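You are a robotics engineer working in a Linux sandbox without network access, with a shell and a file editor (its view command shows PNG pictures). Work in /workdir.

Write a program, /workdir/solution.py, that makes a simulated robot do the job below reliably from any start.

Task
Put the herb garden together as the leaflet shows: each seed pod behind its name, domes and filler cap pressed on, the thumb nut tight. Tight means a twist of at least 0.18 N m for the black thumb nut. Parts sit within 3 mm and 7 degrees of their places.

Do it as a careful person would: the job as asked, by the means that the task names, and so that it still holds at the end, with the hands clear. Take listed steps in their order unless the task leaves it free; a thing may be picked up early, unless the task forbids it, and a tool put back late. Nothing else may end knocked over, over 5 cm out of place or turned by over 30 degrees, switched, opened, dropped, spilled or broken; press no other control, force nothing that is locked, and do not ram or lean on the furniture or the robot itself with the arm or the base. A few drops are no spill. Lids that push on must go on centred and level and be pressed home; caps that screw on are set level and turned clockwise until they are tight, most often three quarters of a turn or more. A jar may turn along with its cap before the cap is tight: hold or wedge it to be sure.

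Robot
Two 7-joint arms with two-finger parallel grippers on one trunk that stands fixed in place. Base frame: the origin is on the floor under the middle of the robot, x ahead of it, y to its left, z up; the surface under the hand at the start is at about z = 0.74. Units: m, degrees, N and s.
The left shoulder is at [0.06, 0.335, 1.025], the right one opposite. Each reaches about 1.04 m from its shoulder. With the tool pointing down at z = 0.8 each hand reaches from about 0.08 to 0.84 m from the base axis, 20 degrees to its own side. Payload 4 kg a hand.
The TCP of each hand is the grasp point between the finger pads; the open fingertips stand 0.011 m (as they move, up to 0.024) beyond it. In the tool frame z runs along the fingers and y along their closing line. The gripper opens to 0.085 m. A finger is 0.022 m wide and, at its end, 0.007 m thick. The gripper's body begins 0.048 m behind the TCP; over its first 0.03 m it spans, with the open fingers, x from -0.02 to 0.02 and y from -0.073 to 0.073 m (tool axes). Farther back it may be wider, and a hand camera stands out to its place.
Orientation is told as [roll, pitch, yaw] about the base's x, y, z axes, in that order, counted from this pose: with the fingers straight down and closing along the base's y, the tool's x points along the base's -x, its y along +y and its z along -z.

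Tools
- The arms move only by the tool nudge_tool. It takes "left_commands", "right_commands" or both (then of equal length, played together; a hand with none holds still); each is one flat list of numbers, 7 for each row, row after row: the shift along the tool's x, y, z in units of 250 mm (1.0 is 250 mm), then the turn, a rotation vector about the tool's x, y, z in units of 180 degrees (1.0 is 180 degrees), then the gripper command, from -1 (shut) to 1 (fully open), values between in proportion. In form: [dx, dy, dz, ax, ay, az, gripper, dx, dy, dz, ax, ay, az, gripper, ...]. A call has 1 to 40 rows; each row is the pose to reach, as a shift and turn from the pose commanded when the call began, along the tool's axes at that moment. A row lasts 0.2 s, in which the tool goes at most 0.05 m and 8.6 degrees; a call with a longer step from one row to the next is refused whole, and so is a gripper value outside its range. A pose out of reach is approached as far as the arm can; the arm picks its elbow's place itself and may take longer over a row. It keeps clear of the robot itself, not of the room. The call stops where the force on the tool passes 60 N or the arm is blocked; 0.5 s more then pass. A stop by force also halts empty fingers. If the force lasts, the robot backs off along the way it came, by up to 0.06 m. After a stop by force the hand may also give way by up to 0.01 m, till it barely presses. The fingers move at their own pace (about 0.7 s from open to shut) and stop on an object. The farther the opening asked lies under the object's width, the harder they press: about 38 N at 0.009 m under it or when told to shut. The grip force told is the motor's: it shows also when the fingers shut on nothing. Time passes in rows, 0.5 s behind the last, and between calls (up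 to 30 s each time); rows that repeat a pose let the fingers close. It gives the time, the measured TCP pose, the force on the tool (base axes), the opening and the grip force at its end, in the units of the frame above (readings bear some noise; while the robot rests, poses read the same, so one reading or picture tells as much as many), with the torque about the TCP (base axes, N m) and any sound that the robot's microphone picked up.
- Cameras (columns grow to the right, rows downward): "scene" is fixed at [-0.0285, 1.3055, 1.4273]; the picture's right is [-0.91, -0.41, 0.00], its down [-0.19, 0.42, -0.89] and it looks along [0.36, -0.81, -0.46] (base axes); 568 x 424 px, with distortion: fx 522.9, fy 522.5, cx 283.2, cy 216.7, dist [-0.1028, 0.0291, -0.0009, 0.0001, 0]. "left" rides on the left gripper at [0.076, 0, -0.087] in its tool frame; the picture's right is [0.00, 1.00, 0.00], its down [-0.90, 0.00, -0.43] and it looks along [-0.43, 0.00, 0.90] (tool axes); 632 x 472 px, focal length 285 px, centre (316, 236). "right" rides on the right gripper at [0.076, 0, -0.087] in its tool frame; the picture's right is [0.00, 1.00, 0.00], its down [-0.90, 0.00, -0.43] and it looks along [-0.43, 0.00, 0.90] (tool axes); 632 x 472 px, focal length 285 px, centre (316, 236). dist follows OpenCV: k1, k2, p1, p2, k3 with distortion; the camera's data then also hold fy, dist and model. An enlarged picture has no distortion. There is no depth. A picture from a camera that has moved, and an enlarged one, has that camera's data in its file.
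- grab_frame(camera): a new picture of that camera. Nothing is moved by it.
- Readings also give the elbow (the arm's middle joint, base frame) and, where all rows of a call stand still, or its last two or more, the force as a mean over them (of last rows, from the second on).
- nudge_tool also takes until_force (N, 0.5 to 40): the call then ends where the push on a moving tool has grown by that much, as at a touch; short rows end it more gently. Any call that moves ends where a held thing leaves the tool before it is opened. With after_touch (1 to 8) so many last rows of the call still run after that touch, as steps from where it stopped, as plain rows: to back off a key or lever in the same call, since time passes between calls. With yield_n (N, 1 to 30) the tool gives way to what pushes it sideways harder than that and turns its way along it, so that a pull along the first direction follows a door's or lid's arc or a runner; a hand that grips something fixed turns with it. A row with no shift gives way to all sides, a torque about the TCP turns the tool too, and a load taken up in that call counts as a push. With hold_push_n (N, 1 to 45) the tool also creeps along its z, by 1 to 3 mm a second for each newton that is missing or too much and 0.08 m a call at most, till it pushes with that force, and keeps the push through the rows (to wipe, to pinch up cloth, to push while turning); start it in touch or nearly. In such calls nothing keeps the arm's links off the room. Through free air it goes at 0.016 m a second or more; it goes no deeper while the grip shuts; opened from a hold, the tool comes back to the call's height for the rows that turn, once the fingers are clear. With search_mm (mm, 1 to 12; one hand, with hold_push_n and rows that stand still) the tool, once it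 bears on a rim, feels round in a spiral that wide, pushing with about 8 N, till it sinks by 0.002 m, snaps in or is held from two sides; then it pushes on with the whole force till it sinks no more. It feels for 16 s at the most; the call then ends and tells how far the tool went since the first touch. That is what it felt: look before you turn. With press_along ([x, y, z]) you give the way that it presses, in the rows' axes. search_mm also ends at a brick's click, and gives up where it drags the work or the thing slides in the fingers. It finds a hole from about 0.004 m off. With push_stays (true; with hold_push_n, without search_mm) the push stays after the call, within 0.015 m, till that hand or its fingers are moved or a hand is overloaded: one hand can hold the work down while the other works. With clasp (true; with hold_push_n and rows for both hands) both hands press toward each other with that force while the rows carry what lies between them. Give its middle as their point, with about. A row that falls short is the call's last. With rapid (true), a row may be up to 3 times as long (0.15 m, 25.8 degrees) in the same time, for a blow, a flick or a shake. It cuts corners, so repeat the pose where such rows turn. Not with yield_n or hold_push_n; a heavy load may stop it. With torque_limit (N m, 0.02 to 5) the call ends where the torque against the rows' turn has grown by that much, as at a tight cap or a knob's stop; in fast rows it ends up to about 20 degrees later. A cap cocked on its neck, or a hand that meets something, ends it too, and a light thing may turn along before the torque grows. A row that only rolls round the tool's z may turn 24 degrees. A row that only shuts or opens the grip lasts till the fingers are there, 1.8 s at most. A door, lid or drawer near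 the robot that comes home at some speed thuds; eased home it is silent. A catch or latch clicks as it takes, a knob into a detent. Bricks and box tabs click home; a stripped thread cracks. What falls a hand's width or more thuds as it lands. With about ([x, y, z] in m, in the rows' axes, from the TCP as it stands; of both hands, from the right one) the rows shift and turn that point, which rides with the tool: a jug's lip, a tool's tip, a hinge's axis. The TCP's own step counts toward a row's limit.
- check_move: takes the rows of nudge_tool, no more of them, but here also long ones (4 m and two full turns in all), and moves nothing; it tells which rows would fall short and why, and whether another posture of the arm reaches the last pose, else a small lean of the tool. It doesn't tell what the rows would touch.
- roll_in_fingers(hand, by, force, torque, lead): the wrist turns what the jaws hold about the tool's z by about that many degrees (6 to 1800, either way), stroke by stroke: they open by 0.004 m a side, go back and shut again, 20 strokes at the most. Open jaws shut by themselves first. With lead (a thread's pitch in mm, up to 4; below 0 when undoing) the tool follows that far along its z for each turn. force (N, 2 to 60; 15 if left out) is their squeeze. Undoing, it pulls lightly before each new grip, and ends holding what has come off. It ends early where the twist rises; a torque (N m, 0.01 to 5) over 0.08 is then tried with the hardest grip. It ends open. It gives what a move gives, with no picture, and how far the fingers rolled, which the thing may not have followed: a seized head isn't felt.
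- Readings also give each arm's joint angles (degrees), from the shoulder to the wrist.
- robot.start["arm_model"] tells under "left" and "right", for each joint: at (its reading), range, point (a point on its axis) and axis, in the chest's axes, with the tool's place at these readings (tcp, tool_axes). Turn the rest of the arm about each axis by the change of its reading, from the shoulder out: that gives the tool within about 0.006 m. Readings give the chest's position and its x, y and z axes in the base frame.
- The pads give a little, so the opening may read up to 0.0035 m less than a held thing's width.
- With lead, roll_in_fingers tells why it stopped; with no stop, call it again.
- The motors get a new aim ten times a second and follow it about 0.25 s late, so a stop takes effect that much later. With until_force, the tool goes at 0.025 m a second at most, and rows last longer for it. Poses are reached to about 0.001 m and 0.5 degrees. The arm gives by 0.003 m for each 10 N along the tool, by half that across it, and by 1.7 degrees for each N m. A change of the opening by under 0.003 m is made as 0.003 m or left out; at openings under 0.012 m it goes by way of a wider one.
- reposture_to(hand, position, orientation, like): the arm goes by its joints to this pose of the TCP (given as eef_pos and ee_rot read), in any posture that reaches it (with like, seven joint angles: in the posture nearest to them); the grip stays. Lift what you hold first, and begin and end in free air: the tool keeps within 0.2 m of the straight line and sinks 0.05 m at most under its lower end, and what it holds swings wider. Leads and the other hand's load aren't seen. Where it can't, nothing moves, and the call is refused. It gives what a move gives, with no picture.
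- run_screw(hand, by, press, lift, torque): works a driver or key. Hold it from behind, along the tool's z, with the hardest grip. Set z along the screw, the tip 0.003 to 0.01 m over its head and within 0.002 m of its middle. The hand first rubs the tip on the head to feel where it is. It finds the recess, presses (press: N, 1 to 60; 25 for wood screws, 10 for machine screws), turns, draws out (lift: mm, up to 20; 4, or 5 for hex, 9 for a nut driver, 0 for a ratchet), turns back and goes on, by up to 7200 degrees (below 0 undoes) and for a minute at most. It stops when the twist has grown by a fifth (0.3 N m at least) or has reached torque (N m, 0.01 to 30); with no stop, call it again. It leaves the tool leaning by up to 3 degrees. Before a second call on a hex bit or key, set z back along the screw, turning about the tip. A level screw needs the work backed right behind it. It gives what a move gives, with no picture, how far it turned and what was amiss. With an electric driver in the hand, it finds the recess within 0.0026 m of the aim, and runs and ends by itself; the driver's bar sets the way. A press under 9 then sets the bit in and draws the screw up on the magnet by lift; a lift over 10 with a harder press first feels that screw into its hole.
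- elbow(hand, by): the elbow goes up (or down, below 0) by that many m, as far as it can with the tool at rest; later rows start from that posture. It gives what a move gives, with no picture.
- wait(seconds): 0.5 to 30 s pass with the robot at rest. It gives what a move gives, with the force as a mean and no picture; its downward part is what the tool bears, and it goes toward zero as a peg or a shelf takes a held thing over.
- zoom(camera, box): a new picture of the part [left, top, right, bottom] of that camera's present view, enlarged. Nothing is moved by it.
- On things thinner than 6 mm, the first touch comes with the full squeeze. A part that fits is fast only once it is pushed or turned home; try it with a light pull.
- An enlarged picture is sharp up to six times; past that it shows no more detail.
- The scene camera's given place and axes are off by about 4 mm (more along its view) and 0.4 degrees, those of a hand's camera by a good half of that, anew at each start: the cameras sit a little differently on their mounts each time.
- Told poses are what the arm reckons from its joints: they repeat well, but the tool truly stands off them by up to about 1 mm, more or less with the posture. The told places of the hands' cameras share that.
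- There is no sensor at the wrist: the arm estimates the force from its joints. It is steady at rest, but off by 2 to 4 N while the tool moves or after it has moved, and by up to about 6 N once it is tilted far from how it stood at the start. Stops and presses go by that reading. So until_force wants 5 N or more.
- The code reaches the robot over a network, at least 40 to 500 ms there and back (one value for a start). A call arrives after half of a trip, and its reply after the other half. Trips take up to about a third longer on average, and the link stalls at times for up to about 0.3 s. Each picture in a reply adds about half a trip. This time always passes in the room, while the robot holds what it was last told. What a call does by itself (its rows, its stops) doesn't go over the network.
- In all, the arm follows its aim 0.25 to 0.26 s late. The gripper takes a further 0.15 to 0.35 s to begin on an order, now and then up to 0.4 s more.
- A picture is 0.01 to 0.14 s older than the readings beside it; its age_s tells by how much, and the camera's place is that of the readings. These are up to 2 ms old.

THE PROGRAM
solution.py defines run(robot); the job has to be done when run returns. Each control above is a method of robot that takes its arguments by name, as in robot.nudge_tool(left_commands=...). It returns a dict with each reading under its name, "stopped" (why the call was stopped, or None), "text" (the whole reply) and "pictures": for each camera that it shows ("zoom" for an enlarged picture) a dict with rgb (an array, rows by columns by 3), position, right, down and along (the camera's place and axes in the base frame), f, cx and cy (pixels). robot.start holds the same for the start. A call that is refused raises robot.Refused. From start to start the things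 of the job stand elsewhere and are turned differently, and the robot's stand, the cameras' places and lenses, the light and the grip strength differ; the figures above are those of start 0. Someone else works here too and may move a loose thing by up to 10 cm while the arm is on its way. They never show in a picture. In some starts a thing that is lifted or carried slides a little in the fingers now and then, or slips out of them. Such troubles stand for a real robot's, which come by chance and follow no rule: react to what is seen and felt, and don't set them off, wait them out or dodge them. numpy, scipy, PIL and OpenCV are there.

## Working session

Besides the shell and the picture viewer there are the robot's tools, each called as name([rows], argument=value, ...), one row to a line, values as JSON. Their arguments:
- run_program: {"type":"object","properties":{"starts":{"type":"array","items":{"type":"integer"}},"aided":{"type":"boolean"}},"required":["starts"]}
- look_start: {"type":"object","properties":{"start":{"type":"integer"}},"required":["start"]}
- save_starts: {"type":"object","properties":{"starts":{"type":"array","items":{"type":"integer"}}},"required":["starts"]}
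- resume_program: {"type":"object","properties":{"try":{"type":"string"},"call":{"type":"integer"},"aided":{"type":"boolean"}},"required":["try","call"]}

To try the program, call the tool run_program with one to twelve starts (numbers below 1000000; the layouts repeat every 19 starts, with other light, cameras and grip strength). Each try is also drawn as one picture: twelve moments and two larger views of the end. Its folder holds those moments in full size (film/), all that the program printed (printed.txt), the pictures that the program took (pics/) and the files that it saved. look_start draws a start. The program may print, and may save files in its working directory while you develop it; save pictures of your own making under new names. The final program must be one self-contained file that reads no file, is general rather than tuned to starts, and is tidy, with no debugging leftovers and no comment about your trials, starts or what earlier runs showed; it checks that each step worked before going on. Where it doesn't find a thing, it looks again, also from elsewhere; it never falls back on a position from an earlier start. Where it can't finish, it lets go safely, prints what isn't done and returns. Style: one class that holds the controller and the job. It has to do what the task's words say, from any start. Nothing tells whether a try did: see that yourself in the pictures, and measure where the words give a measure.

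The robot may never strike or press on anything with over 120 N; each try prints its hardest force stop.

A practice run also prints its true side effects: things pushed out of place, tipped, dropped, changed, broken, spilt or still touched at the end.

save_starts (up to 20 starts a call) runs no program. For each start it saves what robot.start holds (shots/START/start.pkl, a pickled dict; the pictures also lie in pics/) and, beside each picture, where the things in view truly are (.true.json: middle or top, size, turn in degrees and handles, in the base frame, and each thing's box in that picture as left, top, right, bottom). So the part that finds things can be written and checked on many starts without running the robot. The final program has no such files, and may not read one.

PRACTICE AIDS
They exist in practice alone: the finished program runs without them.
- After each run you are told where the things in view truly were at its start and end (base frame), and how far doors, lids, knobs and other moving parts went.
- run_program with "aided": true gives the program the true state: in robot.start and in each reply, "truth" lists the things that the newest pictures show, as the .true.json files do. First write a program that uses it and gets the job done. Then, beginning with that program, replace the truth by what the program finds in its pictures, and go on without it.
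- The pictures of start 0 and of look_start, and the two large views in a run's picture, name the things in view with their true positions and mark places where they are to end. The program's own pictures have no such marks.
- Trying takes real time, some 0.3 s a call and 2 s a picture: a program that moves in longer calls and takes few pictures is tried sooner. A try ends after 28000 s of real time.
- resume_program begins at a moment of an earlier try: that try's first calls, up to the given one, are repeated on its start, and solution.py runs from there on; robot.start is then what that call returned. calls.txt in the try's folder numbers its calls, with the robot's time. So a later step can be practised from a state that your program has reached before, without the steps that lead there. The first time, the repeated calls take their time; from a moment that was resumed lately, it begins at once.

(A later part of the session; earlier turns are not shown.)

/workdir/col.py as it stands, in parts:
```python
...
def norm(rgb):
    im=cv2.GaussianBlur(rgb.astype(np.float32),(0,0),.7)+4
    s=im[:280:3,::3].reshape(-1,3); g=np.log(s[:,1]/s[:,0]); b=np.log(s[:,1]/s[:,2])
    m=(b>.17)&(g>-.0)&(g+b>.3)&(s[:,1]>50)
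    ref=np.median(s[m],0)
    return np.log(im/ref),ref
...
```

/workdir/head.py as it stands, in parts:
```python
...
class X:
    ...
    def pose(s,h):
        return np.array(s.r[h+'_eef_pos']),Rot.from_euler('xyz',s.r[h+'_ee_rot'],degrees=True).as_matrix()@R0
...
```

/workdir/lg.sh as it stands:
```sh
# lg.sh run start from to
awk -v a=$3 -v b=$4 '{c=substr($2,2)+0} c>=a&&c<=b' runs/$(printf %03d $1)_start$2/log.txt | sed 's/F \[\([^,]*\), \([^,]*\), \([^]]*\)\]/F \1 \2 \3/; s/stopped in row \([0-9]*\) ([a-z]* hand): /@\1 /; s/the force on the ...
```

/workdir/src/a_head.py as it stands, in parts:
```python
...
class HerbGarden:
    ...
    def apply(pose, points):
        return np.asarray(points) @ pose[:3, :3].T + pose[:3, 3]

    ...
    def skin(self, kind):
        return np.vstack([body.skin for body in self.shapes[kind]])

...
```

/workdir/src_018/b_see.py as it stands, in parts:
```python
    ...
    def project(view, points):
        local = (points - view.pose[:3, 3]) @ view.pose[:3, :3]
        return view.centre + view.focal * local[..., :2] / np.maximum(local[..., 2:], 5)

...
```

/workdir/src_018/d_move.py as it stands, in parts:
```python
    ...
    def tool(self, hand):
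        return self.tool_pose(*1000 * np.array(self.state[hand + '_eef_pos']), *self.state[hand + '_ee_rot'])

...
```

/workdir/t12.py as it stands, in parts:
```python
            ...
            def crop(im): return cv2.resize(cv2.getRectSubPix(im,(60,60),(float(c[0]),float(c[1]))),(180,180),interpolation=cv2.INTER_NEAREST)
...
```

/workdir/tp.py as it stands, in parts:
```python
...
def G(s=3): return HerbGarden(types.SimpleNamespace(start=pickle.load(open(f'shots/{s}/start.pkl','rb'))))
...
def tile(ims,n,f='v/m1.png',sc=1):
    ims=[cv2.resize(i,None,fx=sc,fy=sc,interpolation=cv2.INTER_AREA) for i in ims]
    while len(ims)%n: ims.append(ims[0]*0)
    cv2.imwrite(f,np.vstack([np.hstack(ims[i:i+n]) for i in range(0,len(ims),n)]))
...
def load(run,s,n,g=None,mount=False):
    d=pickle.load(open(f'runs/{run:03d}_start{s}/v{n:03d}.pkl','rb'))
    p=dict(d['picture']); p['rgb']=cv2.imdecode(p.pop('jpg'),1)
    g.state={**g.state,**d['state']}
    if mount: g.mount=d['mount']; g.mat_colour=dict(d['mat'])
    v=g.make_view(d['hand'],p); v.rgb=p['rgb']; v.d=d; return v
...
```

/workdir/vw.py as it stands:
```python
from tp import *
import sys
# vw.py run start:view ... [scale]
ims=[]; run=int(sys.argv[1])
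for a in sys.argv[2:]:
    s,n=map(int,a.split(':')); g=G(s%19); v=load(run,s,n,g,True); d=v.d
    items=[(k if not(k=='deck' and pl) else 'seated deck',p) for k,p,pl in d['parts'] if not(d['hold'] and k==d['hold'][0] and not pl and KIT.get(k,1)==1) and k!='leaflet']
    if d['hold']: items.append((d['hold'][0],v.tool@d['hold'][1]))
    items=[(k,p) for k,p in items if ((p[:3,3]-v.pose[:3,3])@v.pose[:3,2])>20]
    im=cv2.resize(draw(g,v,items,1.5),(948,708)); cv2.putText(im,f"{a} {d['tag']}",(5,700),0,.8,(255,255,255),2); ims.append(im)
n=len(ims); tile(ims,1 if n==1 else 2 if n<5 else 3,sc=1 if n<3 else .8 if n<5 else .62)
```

```bash
cd /workdir; tail -75 runs/019_start37/log.txt | sed 's/, / /g' | tr -d "'[]{}" | cut -c1-170; tail -5 runs/019_start37/calls.txt | cut -c1-300
```

```text
1676 c727   . l 10  386.8 202.9 852.6 -0.2 -0.3 164.8 F -2.0 -2.7 -1.6 Tz 0.14 g 46.1 0.1 q7 -17.0  
1676 c728 view 241 left pick
1676 c728 locate (nut True 1.0 1.0 0.91 387.4 204.4 740.0 0.0 0.0 -0.0 ) (0s)
1679 c729   . l 5  387.4 204.2 788.8 0.5 0.0 165.3 F -1.6 -1.0 -0.7 Tz -0.01 g 46.1 0.1 q7 -19.6  
1679 c730 view 242 left pick
1679 c730 locate (nut True 0.92 1.0 0.91 387.1 204.6 740.0 0.0 0.0 -0.0 ) (0s)
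1681 c731   . l 6 until_force: 6 387.8 205.0 768.0 0.0 0.2 164.8 F -1.6 -1.6 -1.0 Tz 0.08 g 46.1 0.1 q7 -20.9  
1682 c732   . l 1  387.7 205.0 768.1 0.0 0.3 164.8 F -1.7 -1.7 -1.0 Tz 0.08 g 30.0 22.4 q7 -20.9  
1682 c732 pick  (81s)
1686 c733   . l 26  416.3 156.1 992.1 -0.2 -0.1 -176.0 F -1.0 -0.2 -1.1 Tz -0.02 g 26.5 0.8 q7 -35.0 stopped in row 12 (left hand): the held thing left the tool; the comm
1686 c733 aim RAISED Setback(the nut slipped out of the fingers)
1686 c733 insert RAISED Setback(the nut slipped out of the fingers)
1686 c733 install RAISED Setback(the nut slipped out of the fingers)
1687 c734   . l 1  416.4 155.9 992.1 -0.2 -0.1 -176.0 F -0.3 -0.6 -0.8 Tz -0.01 g 34.0 0.1 q7 -35.1  
1688 c735   . l 2  416.4 155.9 1022.3 -0.2 0.0 -176.0 F -1.6 -0.5 -1.5 Tz -0.12 g 34.0 0.1 q7 -34.5  
1688 c735 let_go  (5s)
1690 c736   . l 10  400.0 520.2 1069.2 -0.3 0.0 -120.6 F -1.7 -1.6 0.4 Tz 0.01 g 34.0 0.0 q7 -27.9  
1694 c737   . r 10  399.6 -132.1 1098.7 -0.1 -0.1 -149.1 F 0.2 -0.5 0.4 Tz -0.14 g 85.3 0.1 q7 -4.8  
1694 c738 view 243 right recover
1697 c739   . r 5  589.7 -128.8 1101.0 0.3 20.1 -158.6 F 1.5 -2.1 1.1 Tz 0.02 g 85.3 0.1 q7 -6.4  
1697 c740 view 244 right recover
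1701 c741   . r 9  590.5 -449.5 1099.5 -0.2 19.9 167.6 F -0.4 -0.3 0.9 Tz -0.19 g 85.3 0.0 q7 -2.0  
1701 c742 view 245 right recover
1704 c743   . r 5  420.1 -500.9 1099.3 0.2 -0.1 155.7 F -0.1 -0.4 0.6 Tz -0.17 g 85.3 0.1 q7 0.5  
1704 c744 view 246 right recover
1705 c745   . r 2  399.7 -520.1 1070.3 -0.2 -0.1 151.5 F 0.5 -0.5 0.0 Tz -0.18 g 85.3 0.1 q7 0.9  
1708 c746   . l 13  398.4 129.7 1100.6 -0.1 0.2 148.4 F -1.8 -0.3 -0.8 Tz -0.12 g 85.3 0.1 q7 -3.3  
1708 c747 view 247 left recover
1711 c748   . l 5  591.4 131.2 1099.0 0.1 19.6 159.2 F -0.3 -0.1 -1.3 Tz -0.01 g 85.3 0.0 q7 -4.5  
1711 c749 view 248 left recover
1714 c750   . l 8  588.9 450.5 1099.7 0.1 20.0 -167.7 F 0.1 -0.8 -1.2 Tz 0.03 g 85.3 0.1 q7 0.7  
1714 c751 view 249 left recover
1717 c752   . l 5  420.3 499.7 1099.6 0.1 0.4 -155.2 F -0.1 -1.0 -1.6 Tz -0.04 g 85.3 0.2 q7 1.6  
1717 c753 view 250 left recover
1717 c753 relocate_trough (0.69 551.6 -65.0 740.0 0.0 0.0 7.0 err0.3 0.4 0.0 yaw7.0 tilt0) (1s)
1717 c753 recover ( (basil 647.6 -175.5 755.0 -113.0 90.0 0.0 err1.1 0.3 -0.0 yaw-157.0 tilt90) (nut 398.3 135.8 755.2 -111.6 90.0 0.0 )) (130s)
1717 c753 plan_pick (nut (right 180 53 46 8.1 420.0 200.0 740.0 0.0 0.0 0.0)) (1s)
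1748 c754   . l 2  400.4 520.1 1069.7 0.0 -0.2 -151.7 F -1.9 -1.8 -0.7 Tz 0.05 g 85.3 0.1 q7 2.4  
1754 c755   . r 25  390.7 157.7 854.4 0.1 -37.3 -68.3 F 0.1 -0.2 3.0 Tz -0.17 g 46.1 0.0 q7 40.1  
1754 c756 view 251 right pick
1754 c756 locate (nut True 0.84 1.0 0.88 397.8 137.1 755.2 -112.8 90.0 0.0 ) (0s)
1756 c757   . r 4  388.9 160.2 801.8 -0.2 -36.8 -67.3 F 0.4 -0.3 2.0 Tz -0.21 g 46.1 0.1 q7 37.7  
1756 c758 view 252 right pick
1756 c758 locate (nut True 0.92 1.0 0.85 397.8 137.3 755.2 -114.1 90.0 0.0 ) (0s)
1759 c759   . r 8 until_force: 6 387.8 159.2 770.2 0.1 -37.2 -67.5 F 0.4 -0.9 2.9 Tz -0.1 g 46.1 0.1 q7 36.2  
1760 c760   . r 1  387.9 159.4 770.6 0.1 -37.2 -67.5 F 0.5 -0.8 3.1 Tz -0.1 g 30.0 17.8 q7 36.2  
1760 c760 pick  (99s)
1767 c761   . r 30  371.8 224.9 875.7 -2.6 46.6 157.7 F 2.2 -1.7 0.7 Tz -0.09 g 30.0 17.6 q7 -114.2  
1768 c762   . r 3  371.8 225.0 876.1 -2.7 46.6 157.7 F 1.9 -1.6 1.4 Tz -0.08 g 30.0 17.1 q7 -114.2  
1768 c762 aim RAISED Setback(the right arm fell short of its goal)
1768 c762 insert RAISED Setback(the right arm fell short of its goal)
1768 c762 install RAISED Setback(the right arm fell short of its goal)
1769 c763   . r 2  371.8 224.9 876.0 -2.7 46.6 157.7 F 2.0 -1.7 1.3 Tz -0.08 g 30.0 17.1 q7 -114.2  
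1769 c763 aim RAISED Setback(the right arm fell short of its goal)
1769 c763 insert RAISED Setback(the right arm fell short of its goal)
1769 c763 let_go RAISED Setback(the right arm fell short of its goal)
1769 c763 recover RAISED Setback(the right arm fell short of its goal)
1769 c763 SKIP the right arm fell short of its goal
1770 c764   . r 2  371.8 224.9 876.0 -2.7 46.6 157.7 F 2.0 -1.4 1.4 Tz -0.11 g 30.0 17.6 q7 -114.2  
1770 c764 aim RAISED Setback(the right arm fell short of its goal)
1770 c764 insert RAISED Setback(the right arm fell short of its goal)
1770 c764 let_go RAISED Setback(the right arm fell short of its goal)
1771 c765   . r 2  371.8 224.9 876.0 -2.7 46.6 157.7 F 1.9 -1.5 1.5 Tz -0.09 g 30.0 17.9 q7 -114.2  
1771 c765 aim RAISED Setback(the right arm fell short of its goal)
1771 c765 insert RAISED Setback(the right arm fell short of its goal)
1771 c765 let_go RAISED Setback(the right arm fell short of its goal)
1772 c766   . r 2  371.8 224.9 876.0 -2.7 46.6 157.7 F 2.1 -1.4 1.1 Tz -0.11 g 30.0 17.3 q7 -114.2  
1772 c766 aim RAISED Setback(the right arm fell short of its goal)
1772 c766 insert RAISED Setback(the right arm fell short of its goal)
1772 c766 let_go RAISED Setback(the right arm fell short of its goal)
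1773 c767   . r 2  371.8 224.9 876.0 -2.7 46.6 157.7 F 2.0 -1.4 1.4 Tz -0.1 g 30.0 17.6 q7 -114.2  
1773 c767 aim RAISED Setback(the right arm fell short of its goal)
1773 c767 insert RAISED Setback(the right arm fell short of its goal)
1773 c767 let_go RAISED Setback(the right arm fell short of its goal)
1773 c767 SKIP the right arm fell short of its goal
763 1769.0 s nudge_tool
764 1770.0 s nudge_tool
765 1771.1 s nudge_tool
766 1772.1 s nudge_tool
767 1773.2 s nudge_tool
```

```bash
cd /workdir; cat tp.py; cat dry.py; cat dry2.py; python - <<'E'
import pickle
d=pickle.load(open('runs/019_start37/v252.pkl','rb'))
print({k:v for k,v in d['state'].items() if k not in('truth',)})
import glob
st=pickle.load(open(sorted(glob.glob('shots/*/start.pkl'))[0],'rb'))
print(st['arm_model']['right'])
E
```

```text
import warnings; warnings.simplefilter("ignore")
import pickle,numpy as np,cv2,time,types
from scipy.spatial.transform import Rotation
src=''.join(open('src/'+f).read() for f in('a_head.py','b_see.py','c_find.py','d_move.py','e_job.py'))
exec(src)
def G(s=3): return HerbGarden(types.SimpleNamespace(start=pickle.load(open(f'shots/{s}/start.pkl','rb'))))
def pv(g,f,hand='left',gap=.085):
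    p=pickle.load(open(f,'rb'))
    Rc=np.c_[p['right'],p['down'],p['along']]; M=np.array([[0,1,0],[-.9025,0,-.4307],[-.4307,0,.9025]]).T
    R=Rc@M.T; t=np.array(p['position'])-R@[.076,0,-.087]
    g.state=dict(g.state); g.state[hand+'_eef_pos']=t; g.state[hand+'_ee_rot']=Rotation.from_matrix(R@np.diag([-1,1,-1.])).as_euler('xyz',degrees=True); g.state[hand+'_finger_gap']=gap
    v=g.make_view(hand,p); v.rgb=p['rgb']; return v
def draw(g,v,items,sc=1,im=None):
    im=cv2.resize(v.rgb[:,:,::-1],None,fx=sc,fy=sc,interpolation=cv2.INTER_CUBIC) if im is None else im
    for shape,pose in items:
        P,N,C,B=g.outline(g.shapes[shape] if isinstance(shape,str) else shape,pose,v)
        px=g.project(v,P); ok=g.classes_at(v,px)&SEEN>0
        for (a,b),o in zip((px+.5)*sc-.5,ok):
            if abs(a)<5000 and abs(b)<5000: cv2.circle(im,(int(a*8),int(b*8)),7,(255,0,255) if o else (255,255,0),-1,cv2.LINE_AA,3)
    return im
def cls(v):
    im=np.zeros((*v.classes.shape,3),np.uint8)
    for c,col in((SEEN,(128,0,128)),(MAT,(60,110,60)),(PALE,(230,230,230)),(BLACK,(70,70,70)),(BROWN,(20,60,110)),(WOOD,(100,160,200)),(CLEAR,(255,220,150)),(BLUE,(255,0,0)),(PURPLE,(220,0,160)),(RED,(0,0,255)),(ORANGE,(0,130,255)),(YELLOW,(0,240,255)),(GREEN,(0,255,0))): im[v.classes&c>0]=col
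    return im
def tile(ims,n,f='v/m1.png',sc=1):
    ims=[cv2.resize(i,None,fx=sc,fy=sc,interpolation=cv2.INTER_AREA) for i in ims]
    while len(ims)%n: ims.append(ims[0]*0)
    cv2.imwrite(f,np.vstack([np.hstack(ims[i:i+n]) for i in range(0,len(ims),n)]))
def ps(p): return np.r_[p[:3,3],Rotation.from_matrix(p[:3,:3]).as_euler('xyz',degrees=True)].round(2).tolist()
def resid(g,kind,pose,v,reach=2.5):
    shape=g.shapes[kind]; P,N,C,B=g.outline(shape,pose,v); ok=g.classes_at(v,g.project(v,P))&SEEN>0; B=B[ok]
    e=g.edges(shape,pose,v,reach); sc=e.strength*np.exp(-.5*(e.offsets/1.2)**2); k=sc.argmax(1); i=np.arange(len(k)); o=e.offsets[i,k]; good=sc[i,k]>.05
    n=e.normals@pose[:3,:3]; out=[]
    for b in np.unique(B):
        m=good&(B==b)
        if m.sum()<8: continue
        A=np.c_[n[m,0],n[m,1],n[m,0]**2,n[m,1]**2]; x=np.linalg.solve(A.T@A+.05*np.eye(4),A.T@o[m]); out.append(f'{b}:{x.round(1).tolist()}')
    return ' '.join(out)
def load(run,s,n,g=None,mount=False):
    d=pickle.load(open(f'runs/{run:03d}_start{s}/v{n:03d}.pkl','rb'))
    p=dict(d['picture']); p['rgb']=cv2.imdecode(p.pop('jpg'),1)
    g.state={**g.state,**d['state']}
    if mount: g.mount=d['mount']; g.mat_colour=dict(d['mat'])
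    v=g.make_view(d['hand'],p); v.rgb=p['rgb']; v.d=d; return v
HerbGarden.note=lambda s,k,p,sc:sc>.3 and getattr(s,'verbose',0) and print('   ',k,ps(p),round(sc,2))
HerbGarden.log=HerbGarden.spy=lambda *a:None
from tp import *
import sys,traceback
class Fake:
    class Refused(Exception): pass
def dry(s):
    g=G(s%19); g.robot=Fake(); g.mount,g.parts,g.mat=pickle.load(open(f'v/survey{s}.pkl','rb')); g.state=dict(g.state)
    st=dict(t=0,calls=0,width=None); out=[]
    def call(control,**kw):
        h='left' if 'left_commands' in kw else 'right'; rows=np.reshape(kw[h+'_commands'],(-1,7))
        d=np.diff(np.vstack([np.zeros(7),rows]),axis=0); assert len(rows)<=40 and np.linalg.norm(d[:,:3],axis=1).max()<=.2 and abs(rows[:,6]).max()<=1
        r=rows[-1]; M=np.eye(4); M[:3,3]=r[:3]*250; M[:3,:3]=Rotation.from_rotvec(r[3:6]*np.pi).as_matrix(); T=g.tool(h)@M
        g.state[h+'_eef_pos']=T[:3,3]/1000; g.state[h+'_ee_rot']=Rotation.from_matrix((T@DOWN)[:3,:3]).as_euler('xyz',degrees=True)
        gap=(r[6]+1)/2*85; g.state[h+'_finger_gap']=max(gap,st['width'] or 0)/1000; g.state[h+'_grip_force']=20; g.state[h+'_wrist_torque']=[0,0,.5*(gap<25)]; g.snaps+=kw.get('hold_push_n')==45
        g.state[h+'_joint angles']=[0]*6+[(g.swing(h,T)-180)*(-1 if h=='left' else 1)]
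        st['t']+=len(rows)*.2+.7; st['calls']+=1
        return dict(stopped=None)
    g.call=call; g.look=lambda *a:None; g.locate=g.locate_top=g.locate_trough=g.is_seated=lambda *a,**k:True; g.straighten=lambda h:out.append(str(pp(h,h.place).lean)); g.complete=g.locate_held=lambda *a:None
    g.survey=lambda:None; g.read_labels=lambda v:list(HERBS)
    pp=g.plan_pick
    def plan_pick(part,place,*a):
        r=pp(part,place,*a); st['width']=GRIPS[part.kind].width
        out.append(f"{part.kind[:4]}:{r.hand[0]}{r.lean or ''}{'' if place.base else '~'}({r.cost:.0f})" if r else part.kind+':none'); return r
    g.plan_pick=plan_pick
    def rec(): raise SystemExit
    g.recover=rec
    t=time.time(); p0=g.part('trough').pose
    try: g.run()
    except SystemExit: pass
    print(s,f"{time.time()-t:.0f}s sim{st['t']:.0f} calls{st['calls']} drag{(g.part('trough').pose-p0)[:2,3]}",*out,flush=True)
for s in sys.argv[1:]: dry(int(s))
from tp import *
import sys
# plans for lying parts: legs needed
for s in map(int,sys.argv[1:]):
    g=G(s%19); g.mount,g.parts,g.mat=pickle.load(open(f'v/survey{s}.pkl','rb')); g.state=dict(g.state); g.steps=g.places(HERBS)
    deck=g.part('deck'); pl=g.steps[0]; pl.base=g.part('trough'); pl.part=deck; deck.place=pl; g.settle()
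    rng=np.random.default_rng(s); out=[]; t=time.time()
    for kind in('basket','dill','dome','cap','dipstick','post','basket','chive'):
        part=[p for p in g.parts if p.kind==kind][rng.integers(KIT[kind])]; P0=part.pose
        place=[p for p in g.steps if p.kind==kind][0]; place.base=g.part(place.on)
        cloud=KDTree(g.obstacles(part)[:,:2])
        for _ in range(200):
            part.pose=g.frame(*(P0[:2,3]+rng.normal(0,60 if kind=='post' else 35,2)),TABLE,yaw=rng.uniform(0,360))@g.lying(kind)
            if cloud.query(g.apply(part.pose,g.skin(kind))[:,:2])[0].min()>2: break
        o=kind[:4]+':'
        for leg in range(4):
            st=g.upright(part.pose)
            plan=(st or kind=='post') and g.plan_pick(part,place) or next(filter(None,(g.plan_pick(part,sp) for sp in g.resting_places(part))),None)
            if not plan: o+='NONE'; break
            o+=f"{plan.hand[0]}{plan.lean}{'!' if plan.place is place else '^' if g.upright(plan.place.pose) else '_'}({plan.cost:.0f})"
            if plan.place is place or g.upright(plan.place.pose): break
            part.pose=plan.place.pose
        out.append(o); part.pose=P0
    print(s,f'{time.time()-t:.0f}s',*out,flush=True)
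{'stopped': None, 'text': 'taken', 't': 1756.2, 'left_eef_pos': [0.4008, 0.5195, 1.0698], 'left_ee_rot': [0.0, -0.2, -151.7], 'left_ft_force': [-2.5, 0.2, -0.9], 'left_wrist_torque': [-0.06, -0.25, 0.11], 'left_finger_gap': 0.0853, 'left_grip_force': 0.1, 'left_joint angles': [-24.4, 11.1, 6.0, 89.6, -1.1, 79.6, 2.2], 'left_elbow': [0.132, 0.3689, 1.4381], 'right_eef_pos': [0.3889, 0.1602, 0.8018], 'right_ee_rot': [-0.2, -36.8, -67.3], 'right_ft_force': [0.4, -0.3, 2.0], 'right_wrist_torque': [-0.04, 0.14, -0.21], 'right_finger_gap': 0.0461, 'right_grip_force': 0.1, 'right_joint angles': [63.6, 77.0, -24.0, 29.2, 46.0, 105.9, 37.7], 'right_elbow': [0.2468, 0.0342, 1.122], 'chest position': [-0.0001, 0.0001, 1.0249], 'chest axes': [[1.0, 0.0, 0.0], [0.0, 1.0, 0.0], [0.0, 0.0, 1.0]], 'taken': '', "left joints allow a turn about the tool's z of": [180.0, -180.0], "right joints allow a turn about the tool's z of": [220.0, -140.0], 'left_mean force': [-0.31, -0.57, -0.83], 'right_mean force': [-0.41, -0.65, 1.16], 'heard': 'thud', 'stopped in row 7 (left hand)': "the force on the tool changed by as much as was asked; the commanded pose now lies on the row's line, as far along as the tool got", 'stopped in row 4 (left hand)': "the force on the tool changed by as much as was asked; the commanded pose now lies on the row's line, as far along as the tool got", 'stopped in row 13 (left hand)': "the force on the tool changed by as much as was asked; the commanded pose now lies on the row's line, as far along as the tool got", '2.86 times; it has an f, cx and cy of its own': '', '3.76 times; it has an f, cx and cy of its own': '', 'stopped in row 6 (right hand)': "the force on the tool changed by as much as was asked; the commanded pose now lies on the row's line, as far along as the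 tool got", 'the right tool went since the first touch': [0.0035, -0.0017, -0.0278], 'stopped in row 2 (right hand)': 'it sank and bears again, or is held from two sides; the commanded pose is now the measured one', '2.79 times; it has an f, cx and cy of its own': '', '3.74 times; it has an f, cx and cy of its own': '', '3.42 times; it has an f, cx and cy of its own': '', 'stopped in row 12 (left hand)': 'the held thing left the tool; the commanded pose is now the measured one'}
{'at': [-9.66, 30.27, -45.7, 79.06, 21.52, 79.51, 144.02], 'range': [[-175.0, 175.0], [-126.0, 126.0], [-175.0, 175.0], [2.0, 145.0], [-175.0, 175.0], [-117.0, 117.0], [-175.0, 175.0]], 'point': [[0.06, -0.33, -0.1284], [0.0591, -0.3353, 0.0], [0.1626, -0.3594, 0.1817], [0.264, -0.3721, 0.3657], [0.4267, -0.2467, 0.3301], [0.511, -0.1854, 0.3108], [0.5109, -0.1853, 0.1434]], 'axis': [[0.0, 0.0, 1.0], [0.1678, 0.9858, 0.0], [-0.4969, 0.0846, -0.8637], [-0.4922, 0.7922, 0.3607], [-0.796, -0.5773, 0.1818], [-0.5871, 0.8095, -0.0001], [-0.0002, -0.0001, 1.0]], 'slides': [False, False, False, False, False, False, False], 'tcp': [0.5109, -0.1853, 0.0013], 'tool_axes': [[-1.0, 0.0005, -0.0002], [0.0005, 1.0, 0.0001], [0.0002, 0.0001, -1.0]]}
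```

```bash
cd /workdir; python vw.py 19 37:241 37:242 37:251 37:252; sh lg.sh 19 37 690 733 150
```

```text
c690   . l 26  550.2 -73.3 988.2 0.0 -0.3 -83.2 F -0.3 -0.4 -1.0 g 23.9 38.7  
c691 view 228 left aim
c691 locate_held (-4.0 0.2 26.4 179.4 0.4 90.2 err-0.2 -0.2 0.8 yaw7.0 tilt0)
c691 locate_trough (True (1.0 151 0) 551.2 -64.8 740.0 0.0 0.0 7.1 err-0.1 0.6 0.0 yaw7.0 tilt0)
c692 view 229 left locate_top
c692 locate_top (post True (0.82 124) 541.3 13.0 770.0 0.0 0.0 7.1 err-0.7 0.0 0.5 yaw97.0 tilt0)
c693   . l 6  546.3 -29.2 993.3 -0.5 1.0 -82.8 F -2.1 0.0 -1.4 g 23.9 38.5  
c694   . l 1  546.3 -29.2 985.6 -0.4 0.2 -82.8 F -1.9 0.7 -1.5 g 23.9 38.7  
c695   . l 10 uf: 6 547.2 -28.4 946.3 -0.3 1.0 -82.4 F -2.0 -1.1 2.8 g 23.9 38.9  
c696   . l 1  547.2 -28.4 943.0 -0.3 1.0 -82.4 F -2.1 -1.5 0.2 g 32.3 0.0  
c697   . l 2  546.9 -28.1 989.2 -0.3 1.0 -82.4 F -2.0 -0.2 -1.7 g 32.3 0.0  
c698 view 230 left inspect
c698 locate_trough (True (0.93 152 0) 551.6 -65.0 740.0 0.0 0.0 7.1 err0.3 0.4 0.0 yaw7.0 tilt0)
c698 is_seated (hood True 0.75 3.51 0.44 err-0.6 3.2 2.0 yaw7.0 tilt4)
c698 inspect 
c698 install hood ================
c698 plan_pick (nut (left 285 0 46 2.4 ))
c699   . l 14  389.1 194.8 851.7 -0.3 0.1 -75.3 F -0.4 -0.9 -0.9 g 46.3 0.0  
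c700 view 231 left pick
c700 locate (nut True 1.0 1.0 0.91 387.9 195.5 740.0 0.0 -0.0 -0.0 )
c701   . l 5  387.5 196.1 787.5 0.0 -0.3 -74.8 F -0.7 -1.1 -0.5 g 46.3 0.0  
c702 view 232 left pick
c702 locate (nut True 0.94 1.0 0.91 387.9 195.5 740.0 0.0 -0.0 -0.0 )
c703   . l 5 uf: 6 388.1 195.4 768.4 0.4 0.0 -74.8 F -1.0 -1.0 0.5 g 46.3 0.0  
c704   . l 1  388.0 195.4 768.6 0.4 0.0 -74.8 F -0.8 -1.0 0.4 g 29.5 18.8  
c704 DROP nut 2
c705   . l 6  388.8 194.7 926.6 0.3 0.2 -74.7 F -1.7 -0.6 -1.5 g 40.0 0.0  
c706   . l 1  388.9 194.7 926.5 0.3 0.2 -74.7 F -1.7 -0.6 -1.4 g 24.8 0.1  
c706 aim RAISED Setback(the nut slipped out of the fingers)
c706 insert RAISED Setback(the nut slipped out of the fingers)
c706 install RAISED Setback(the nut slipped out of the fingers)
c707   . l 1  388.9 194.9 925.6 0.3 0.2 -74.7 F -2.5 -0.2 -0.9 g 32.8 0.0  
c708   . l 2  389.2 195.6 956.3 0.4 0.2 -74.7 F -1.4 -0.9 -0.9 g 32.8 0.0  
c708 let_go 
c709   . l 9  402.3 519.4 1069.3 -0.2 -0.1 -61.8 F -1.4 -1.1 -1.0 g 32.8 0.0  
c710   . r 10  399.5 -131.8 1100.1 0.2 0.2 -149.2 F 0.2 -0.6 0.2 g 85.3 0.0  
c711 view 233 right recover
c712   . r 5  589.0 -127.7 1100.1 -0.2 20.1 -158.6 F 1.5 -0.9 0.2 g 85.3 0.0  
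c713 view 234 right recover
c714   . r 9  590.5 -449.0 1101.1 0.0 20.0 167.7 F 1.7 0.7 1.7 g 85.3 0.0  
c715 view 235 right recover
c716   . r 5  420.2 -499.5 1100.8 0.1 0.1 155.6 F 0.3 -0.4 0.2 g 85.3 0.1  
c717 view 236 right recover
c718   . r 2  399.8 -520.4 1069.6 0.1 -0.2 151.1 F 1.6 0.0 0.6 g 85.3 0.2  
c719   . l 20  400.5 131.5 1099.4 0.1 0.1 148.9 F -1.1 -0.4 -0.8 g 84.8 0.0  
c720 view 237 left recover
c721   . l 5  591.0 130.5 1100.0 -0.1 19.5 158.9 F -2.1 -0.6 -2.6 g 84.8 0.0  
c722 view 238 left recover
c723   . l 8  589.4 448.3 1099.8 0.4 20.3 -167.4 F -1.9 -0.7 -0.7 g 84.8 0.1  
c724 view 239 left recover
c725   . l 5  419.7 501.8 1100.1 -0.2 0.3 -155.6 F -1.5 -1.1 -1.2 g 84.8 0.0  
c726 view 240 left recover
c726 relocate_trough (0.69 551.5 -65.0 740.0 0.0 0.0 7.0 err0.2 0.3 0.0 yaw7.0 tilt0)
c726 recover ( (basil 647.5 -175.6 755.0 -113.0 90.0 0.0 err0.9 0.2 -0.0 yaw-157.0 tilt90))
c726 plan_pick (nut (left 165 0 46 2.5 ))
c727   . l 10  386.8 202.9 852.6 -0.2 -0.3 164.8 F -2.0 -2.7 -1.6 g 46.1 0.1  
c728 view 241 left pick
c728 locate (nut True 1.0 1.0 0.91 387.4 204.4 740.0 0.0 0.0 -0.0 )
c729   . l 5  387.4 204.2 788.8 0.5 0.0 165.3 F -1.6 -1.0 -0.7 g 46.1 0.1  
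c730 view 242 left pick
c730 locate (nut True 0.92 1.0 0.91 387.1 204.6 740.0 0.0 0.0 -0.0 )
c731   . l 6 uf: 6 387.8 205.0 768.0 0.0 0.2 164.8 F -1.6 -1.6 -1.0 g 46.1 0.1  
c732   . l 1  387.7 205.0 768.1 0.0 0.3 164.8 F -1.7 -1.7 -1.0 g 30.0 22.4  
c733   . l 26  416.3 156.1 992.1 -0.2 -0.1 -176.0 F -1.0 -0.2 -1.1 g 26.5 0.8 @12 the held thing left the tool; the commanded pose is now the measured
c733 aim RAISED Setback(the nut slipped out of the fingers)
c733 insert RAISED Setback(the nut slipped out of the fingers)
c733 install RAISED Setback(the nut slipped out of the fingers)
```

View /workdir/v/m1.png

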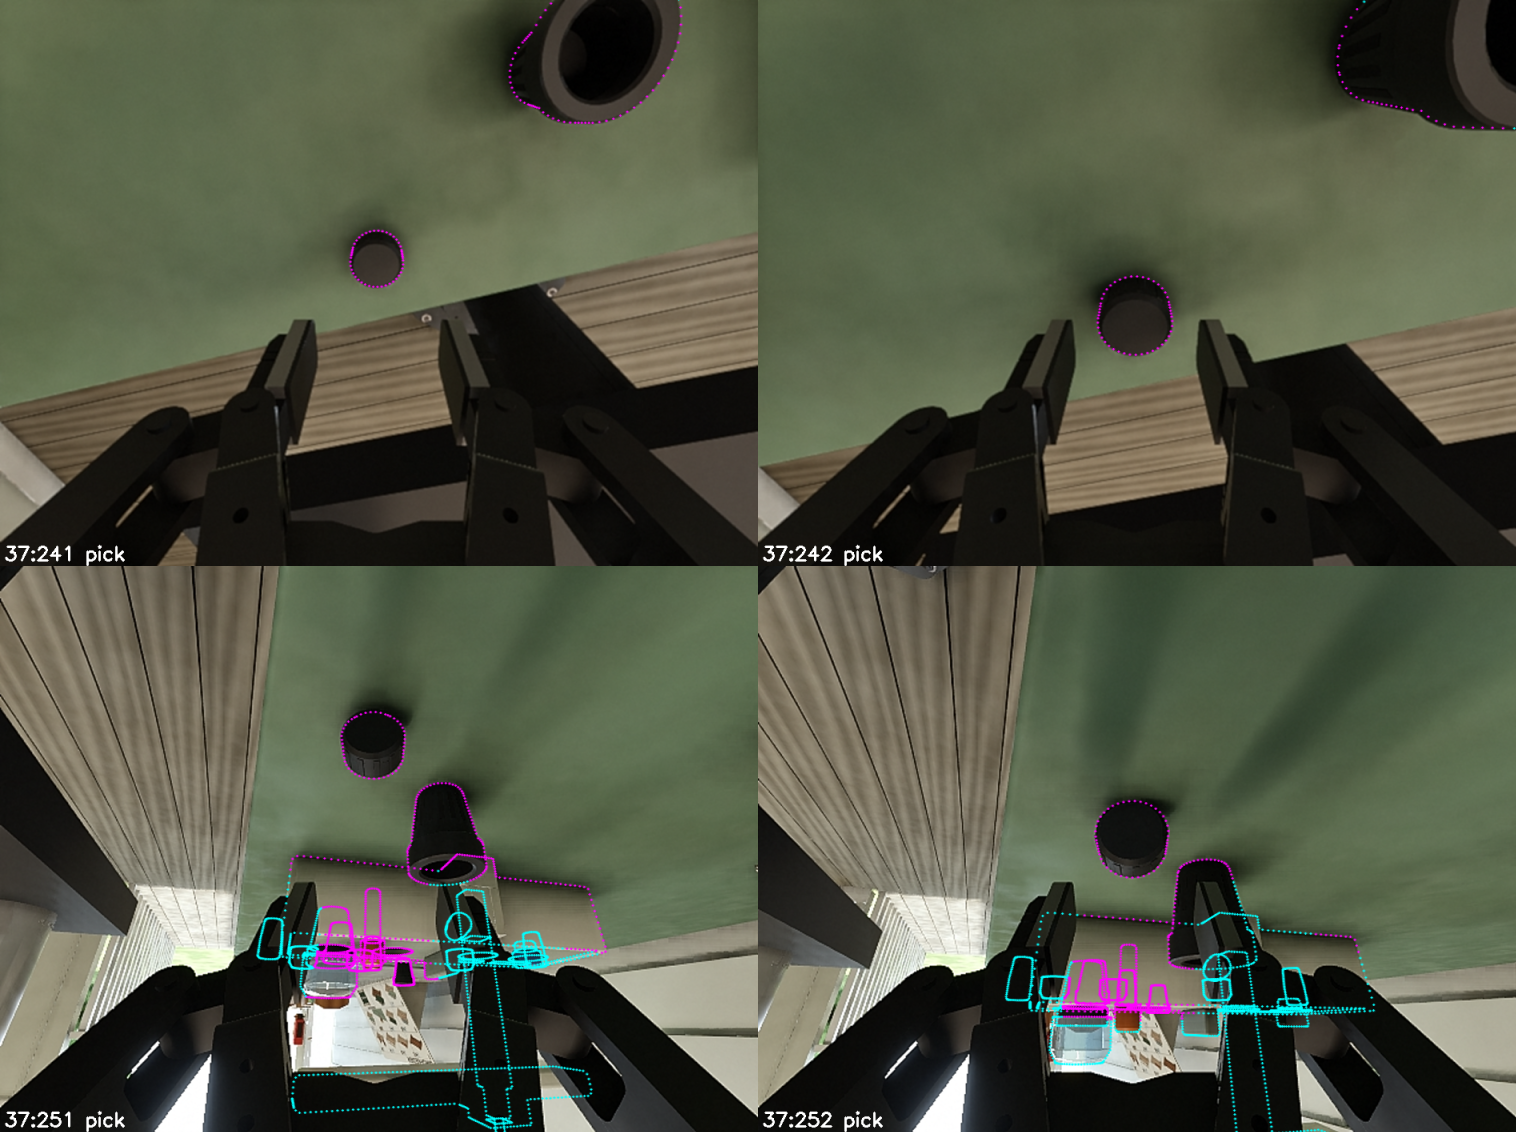

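```bash
cd /workdir; grep -n 'DROP' runs/019_start2[03]/log.txt; grep 'locate (.\(dome\|cap\|nut\)\|view.*pick' runs/019_start20/log.txt | grep -B1 'locate' | grep -v '^--' | paste - - | sed 's/, / /g' | tr -d "'[]{}()" | cut -c1-170
```

```text
runs/019_start20/log.txt:50:96 c42 DROP deck 1
runs/019_start20/log.txt:120:208 c89 DROP basket 2
runs/019_start20/log.txt:228:362 c162 DROP dome 2
runs/019_start20/log.txt:408:660 c292 DROP cap 1
runs/019_start20/log.txt:592:1014 c437 DROP dipstick 4
runs/019_start20/log.txt:731:1320 c555 DROP post 4
runs/019_start20/log.txt:937:1696 c712 DROP hood 1
runs/019_start20/log.txt:1023:1844 c774 DROP nut 4
runs/019_start23/log.txt:50:107 c42 DROP deck 1
runs/019_start23/log.txt:119:226 c88 DROP basket 1
runs/019_start23/log.txt:200:371 c146 DROP basil 4
runs/019_start23/log.txt:326:581 c232 DROP dome 2
runs/019_start23/log.txt:604:1223 c428 DROP cap 3
runs/019_start23/log.txt:941:1978 c677 DROP dipstick 4
runs/019_start23/log.txt:1122:2329 c801 DROP post 2
runs/019_start23/log.txt:1398:2809 c992 DROP hood 1
runs/019_start23/log.txt:1853:3518 c1306 DROP nut 3
356 c158 view 56 right pick	356 c158 locate dome True 1.0 1.0 0.9 411.0 -302.7 740.0 -0.0 0.0 -0.0 err1.0 -0.7 -0.0 yaw-90.0 tilt0 0s
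358 c160 view 57 right pick	358 c160 locate dome True 0.99 1.0 0.82 411.1 -302.8 740.0 -0.0 0.0 -0.0 err1.1 -0.8 -0.0 yaw-90.0 tilt0 0s
462 c202 view 74 right pick	462 c202 locate dome True 0.83 1.0 0.85 466.0 -398.7 740.0 -0.0 0.0 0.0  0s
464 c204 view 75 right pick	464 c204 locate dome True 0.8 1.0 0.83 465.8 -400.0 740.0 -0.0 0.0 0.0  0s
601 c257 view 94 right pick	601 c257 locate dome True 0.81 1.0 0.82 439.6 -96.8 740.0 -0.0 0.0 0.0 err-0.4 -0.8 0.0 yaw19.0 tilt180 0s
603 c259 view 95 right pick	603 c259 locate dome True 0.79 1.0 0.86 438.6 -96.9 740.0 -0.0 0.0 -0.0 err-1.4 -0.9 0.0 yaw19.0 tilt180 0s
653 c288 view 101 left pick	653 c288 locate cap True 1.0 1.0 0.91 632.3 412.0 740.0 -0.0 -0.0 0.0  0s
655 c290 view 102 left pick	655 c290 locate cap True 0.98 1.0 0.89 632.1 411.3 740.0 -0.0 -0.0 0.0  0s
771 c334 view 119 left pick	771 c334 locate cap True 0.74 1.0 0.87 685.1 409.0 740.0 -0.0 0.0 -0.0  0s
774 c336 view 120 left pick	774 c336 locate cap True 0.65 1.0 0.9 684.8 408.5 740.0 -0.0 0.0 -0.0  0s
881 c379 view 137 left pick	881 c379 locate cap False 0.59 1.0 0.91 685.6 416.4 753.7 93.9 90.0 0.0  0s
881 c379 relocate cap 685.6 408.3 740.0 -0.0 0.0 -0.0  0s	885 c381 view 138 left pick
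885 c381 locate cap True 0.93 1.0 0.91 685.9 407.9 740.0 -0.0 0.0 -0.0  0s	888 c383 view 139 left pick
888 c383 locate cap True 0.73 1.0 0.83 685.8 407.7 740.0 -0.0 -0.0 -0.0  0s	997 c426 view 156 left pick
997 c426 locate cap True 0.74 1.0 0.87 685.4 408.1 740.0 -0.0 0.0 -0.0  0s	1000 c428 view 157 left pick
1000 c428 locate cap True 0.66 1.0 0.9 685.0 407.6 740.0 -0.0 0.0 0.0  0s	1838 c770 view 292 left pick
1838 c770 locate nut True 1.0 1.0 0.91 449.7 344.7 740.0 -0.0 -0.0 -0.0  0s	1840 c772 view 293 left pick
1840 c772 locate nut True 1.0 1.0 0.91 449.9 344.4 740.0 -0.0 -0.0 -0.0  0s	1959 c816 view 310 left pick
1959 c816 locate nut True 0.98 1.0 0.91 425.2 324.4 740.0 -0.0 -0.0 0.0  0s	1961 c818 view 311 left pick
1961 c818 locate nut True 0.78 1.0 0.9 424.8 324.6 740.0 -0.0 0.0 0.0  0s	2197 c897 view 337 right pick
2197 c897 locate nut True 1.0 1.0 0.91 440.3 -100.7 740.0 0.0 0.0 -0.0  0s	2200 c899 view 338 right pick
2200 c899 locate nut True 0.9 1.0 0.91 440.0 -100.8 740.0 0.0 0.0 -0.0  0s	2434 c977 view 364 right pick
2434 c977 locate nut True 1.0 1.0 0.91 440.1 -99.7 740.0 0.0 -0.0 -0.0  0s	2437 c979 view 365 right pick
2437 c979 locate nut True 0.9 1.0 0.91 440.0 -100.1 740.0 0.0 0.0 -0.0  0s	
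```

```bash
cd /workdir; grep 'locate (.\(dome\|cap\|nut\)\|view.*pick' runs/019_start23/log.txt | grep -B1 'locate' | grep -v '^--' | paste - - | sed 's/, / /g' | tr -d "'[]{}()" | cut -c1-170;  grep 'locate (.\(dome\|cap\)\|view.*pick' runs/019_start37/log.txt | grep -B1 'locate' | grep -v '^--' | paste - - | sed 's/, / /g' | tr -d "'[]{}()" | cut -c1-170
```

```text
574 c228 view 80 right pick	574 c228 locate dome True 1.0 1.0 0.94 472.9 -322.5 740.0 0.0 0.0 0.0 err-0.1 0.5 0.0 yaw-74.0 tilt0 0s
576 c230 view 81 right pick	576 c230 locate dome True 1.0 1.0 0.94 472.7 -322.6 740.0 0.0 0.0 0.0 err-0.3 0.4 0.0 yaw-74.0 tilt0 0s
705 c272 view 98 right pick	705 c272 locate dome False 0.57 1.0 0.77 550.9 -404.7 740.0 0.0 -0.0 -0.0 err-0.1 1.3 0.0 yaw156.0 tilt180 0s
705 c272 relocate dome 549.5 -404.5 740.0 -0.0 0.0 0.0 err-1.5 1.5 -0.0 yaw156.0 tilt180 0s	716 c274 view 99 right pick
716 c274 locate dome False 0.51 1.0 0.79 549.5 -404.5 740.0 -0.0 0.0 0.0 err-1.5 1.5 -0.0 yaw156.0 tilt180 0s	716 c274 relocate dome 550.0 -405.9 740.0 -0.0 0.0 0.0 err-1
727 c276 view 100 right pick	727 c276 locate dome False 0.54 1.0 0.78 550.0 -405.9 740.0 -0.0 0.0 0.0 err-1.0 0.1 0.0 yaw156.0 tilt180 0s
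727 c276 relocate dome 549.7 -405.0 740.0 -0.0 0.0 0.0 err-1.3 1.0 0.0 yaw156.0 tilt180 0s	737 c278 view 101 right pick
737 c278 locate dome False 0.57 1.0 0.76 549.7 -405.0 740.0 -0.0 0.0 0.0 err-1.3 1.0 0.0 yaw156.0 tilt180 0s	737 c278 relocate dome 549.7 -405.5 740.0 -0.0 0.0 -0.0 err-1
748 c280 view 102 right pick	748 c280 locate dome False 0.56 1.0 0.78 549.7 -405.5 740.0 -0.0 0.0 -0.0 err-1.3 0.5 0.0 yaw156.0 tilt180 0s
748 c280 relocate dome 549.7 -404.6 740.0 -0.0 0.0 -0.0 err-1.3 1.4 0.0 yaw156.0 tilt180 0s	758 c282 view 103 right pick
758 c282 locate dome False 0.52 1.0 0.8 549.7 -404.6 740.0 -0.0 0.0 -0.0 err-1.3 1.4 0.0 yaw156.0 tilt180 0s	758 c282 relocate dome 549.5 -405.0 740.0 -0.0 0.0 -0.0 err-1
768 c284 view 104 right pick	768 c284 locate dome False 0.54 1.0 0.76 549.5 -405.0 740.0 -0.0 0.0 -0.0 err-1.5 1.0 0.0 yaw156.0 tilt180 0s
768 c284 relocate dome 549.4 -404.7 740.0 -0.0 0.0 -0.0 err-1.6 1.3 0.0 yaw156.0 tilt180 0s	883 c322 view 121 right pick
883 c322 locate dome False 0.46 1.0 0.74 551.0 -404.7 740.0 0.0 -0.0 0.0 err0.0 1.3 0.0 yaw156.0 tilt180 0s	883 c322 relocate dome 549.0 -406.5 740.0 0.0 0.0 0.0 err-2.0 
893 c324 view 122 right pick	893 c324 locate dome False 0.57 1.0 0.76 549.0 -406.5 740.0 0.0 0.0 0.0 err-2.0 -0.5 -0.0 yaw156.0 tilt180 0s
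893 c324 relocate dome 549.7 -405.1 740.0 -0.0 0.0 0.0 err-1.3 0.9 0.0 yaw156.0 tilt180 0s	903 c326 view 123 right pick
903 c326 locate dome False 0.57 1.0 0.77 549.7 -405.1 740.0 -0.0 0.0 0.0 err-1.3 0.9 0.0 yaw156.0 tilt180 0s	903 c326 relocate dome 549.0 -406.5 740.0 0.0 0.0 0.0 err-2.0
911 c328 view 124 right pick	911 c328 locate dome True 0.61 1.0 0.77 550.0 -405.5 740.0 0.0 0.0 0.0 err-1.0 0.5 0.0 yaw156.0 tilt180 0s
914 c330 view 125 right pick	914 c330 locate dome True 0.7 1.0 0.78 548.8 -404.5 740.0 0.0 0.0 0.0 err-2.2 1.5 -0.0 yaw156.0 tilt180 0s
1160 c405 view 147 right pick	1160 c405 locate dome True 0.99 1.0 0.94 568.2 -271.5 740.0 0.0 0.0 -0.0  0s
1164 c407 view 148 right pick	1164 c407 locate dome True 1.0 1.0 0.94 568.2 -271.7 740.0 0.0 0.0 0.0  0s
1215 c424 view 151 left pick	1215 c424 locate cap True 0.93 1.0 0.91 548.7 338.9 740.0 0.0 0.0 -0.0  0s
1219 c426 view 152 left pick	1219 c426 locate cap True 0.98 1.0 0.87 548.4 338.9 740.0 0.0 0.0 -0.0  0s
1340 c470 view 169 left pick	1340 c470 locate cap True 0.61 1.0 0.59 553.3 323.7 740.0 -0.0 0.0 -0.0  0s
1343 c472 view 170 left pick	1343 c472 locate cap True 0.67 1.0 0.63 555.1 323.2 740.0 -0.0 0.0 -0.0  0s
1582 c547 view 192 right pick	1582 c547 locate cap False 0.55 1.0 0.62 580.5 -146.2 753.7 100.8 90.0 0.0  0s
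1582 c547 relocate cap 577.5 -160.8 740.0 0.0 -0.0 0.0  1s	1586 c549 view 193 right pick
1586 c549 locate cap True 0.93 1.0 0.91 576.5 -156.5 740.0 0.0 -0.0 0.0  0s	1588 c551 view 194 right pick
1588 c551 locate cap True 0.64 1.0 0.85 576.8 -155.6 740.0 0.0 -0.0 0.0  0s	1839 c637 view 219 right pick
1839 c637 locate cap True 0.89 0.41 0.88 563.8 5.6 810.0 0.0 0.0 -0.0  0s	1841 c639 view 220 right pick
1841 c639 locate cap True 0.91 0.27 0.88 564.3 6.3 810.0 -0.0 0.0 -0.0  0s	3510 c1302 view 438 left pick
3510 c1302 locate nut True 1.0 1.0 0.91 452.0 303.3 740.0 0.0 0.0 -0.0  0s	3513 c1304 view 439 left pick
3513 c1304 locate nut True 1.0 1.0 0.9 452.2 303.7 740.0 0.0 0.0 -0.0  0s	3631 c1348 view 456 left pick
3631 c1348 locate nut True 1.0 1.0 0.91 453.7 308.0 740.0 0.0 0.0 0.0  0s	3633 c1350 view 457 left pick
3633 c1350 locate nut True 0.96 1.0 0.91 453.8 308.3 740.0 0.0 0.0 0.0  0s	
529 c229 view 85 right pick	529 c229 locate dome True 0.94 1.0 0.94 401.1 -346.5 740.0 0.0 -0.0 -0.0 err1.1 0.5 0.0 yaw-82.0 tilt0 0s
530 c231 view 86 right pick	530 c231 locate dome True 0.97 1.0 0.94 400.7 -346.5 740.0 0.0 -0.0 -0.0 err0.7 0.5 0.0 yaw-82.0 tilt0 0s
598 c257 view 95 right pick	598 c257 locate dome True 1.0 1.0 0.91 433.5 -355.3 740.0 0.0 -0.0 -0.0 err1.5 0.7 0.0 yaw-88.0 tilt0 0s
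600 c259 view 96 right pick	600 c259 locate dome True 0.99 1.0 0.9 433.5 -355.4 740.0 0.0 0.0 -0.0 err1.5 0.6 -0.0 yaw-88.0 tilt0 0s
627 c274 view 99 left pick	627 c274 locate cap True 0.95 1.0 0.91 543.7 218.8 740.0 0.0 -0.0 -0.0  0s
629 c276 view 100 left pick	629 c276 locate cap True 0.98 1.0 0.87 543.6 219.0 740.0 -0.0 -0.0 -0.0  0s
704 c302 view 109 left pick	704 c302 locate cap True 0.9 1.0 0.91 547.3 173.4 753.7 85.1 90.0 0.0  0s
706 c304 view 110 left pick	706 c304 locate cap True 0.96 1.0 0.91 547.6 173.5 753.7 85.2 90.0 0.0  0s
730 c316 view 112 left pick	730 c316 locate cap True 1.0 1.0 0.91 475.7 188.3 753.7 -70.9 90.0 0.0  0s
732 c318 view 113 left pick	732 c318 locate cap True 1.0 1.0 0.91 475.2 188.0 753.7 -69.6 90.0 0.0  0s
757 c330 view 115 left pick	757 c330 locate cap True 1.0 1.0 0.91 480.6 198.9 740.0 0.0 0.0 -105.0  0s
759 c332 view 116 left pick	759 c332 locate cap True 1.0 1.0 0.86 480.7 199.0 740.0 0.0 0.0 -105.0  0s
```

```bash
cd /workdir; cat > crop.py <<'E'
from tp import *
import sys
# crop.py run start:view:kind ...
ims=[]; run=int(sys.argv[1])
for a in sys.argv[2:]:
    s,n,k=a.split(':'); s=int(s); n=int(n); g=G(s%19); v=load(run,s,n,g,True); d=v.d
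    P=min((p for kk,p,pl in d['parts'] if kk==k and not pl),key=lambda p:np.linalg.norm(p[:2,3]-v.tool[:2,3]))
    c=g.apply(P,g.skin(k).mean(0)); u=g.project(v,c); r=int(42*v.focal/np.linalg.norm(c-v.pose[:3,3]))
    im=cv2.getRectSubPix(v.rgb[:,:,::-1].copy(),(2*r,2*r),(float(u[0]),float(u[1])))
    im=cv2.resize(im,(380,380),interpolation=cv2.INTER_CUBIC); im=np.uint8(255*(im/255.)**.7); cv2.putText(im,a,(5,370),0,.7,(255,255,255),2); ims.append(im)
tile(ims,4)
E
python crop.py 19 20:57:dome 20:74:dome 20:75:dome 23:99:dome 20:102:cap 20:119:cap 20:120:cap 20:137:cap 23:169:cap 23:170:cap 23:192:cap 23:194:cap 20:293:nut 20:311:nut 20:338:nut 23:457:nut
```

```text
(no output)
```

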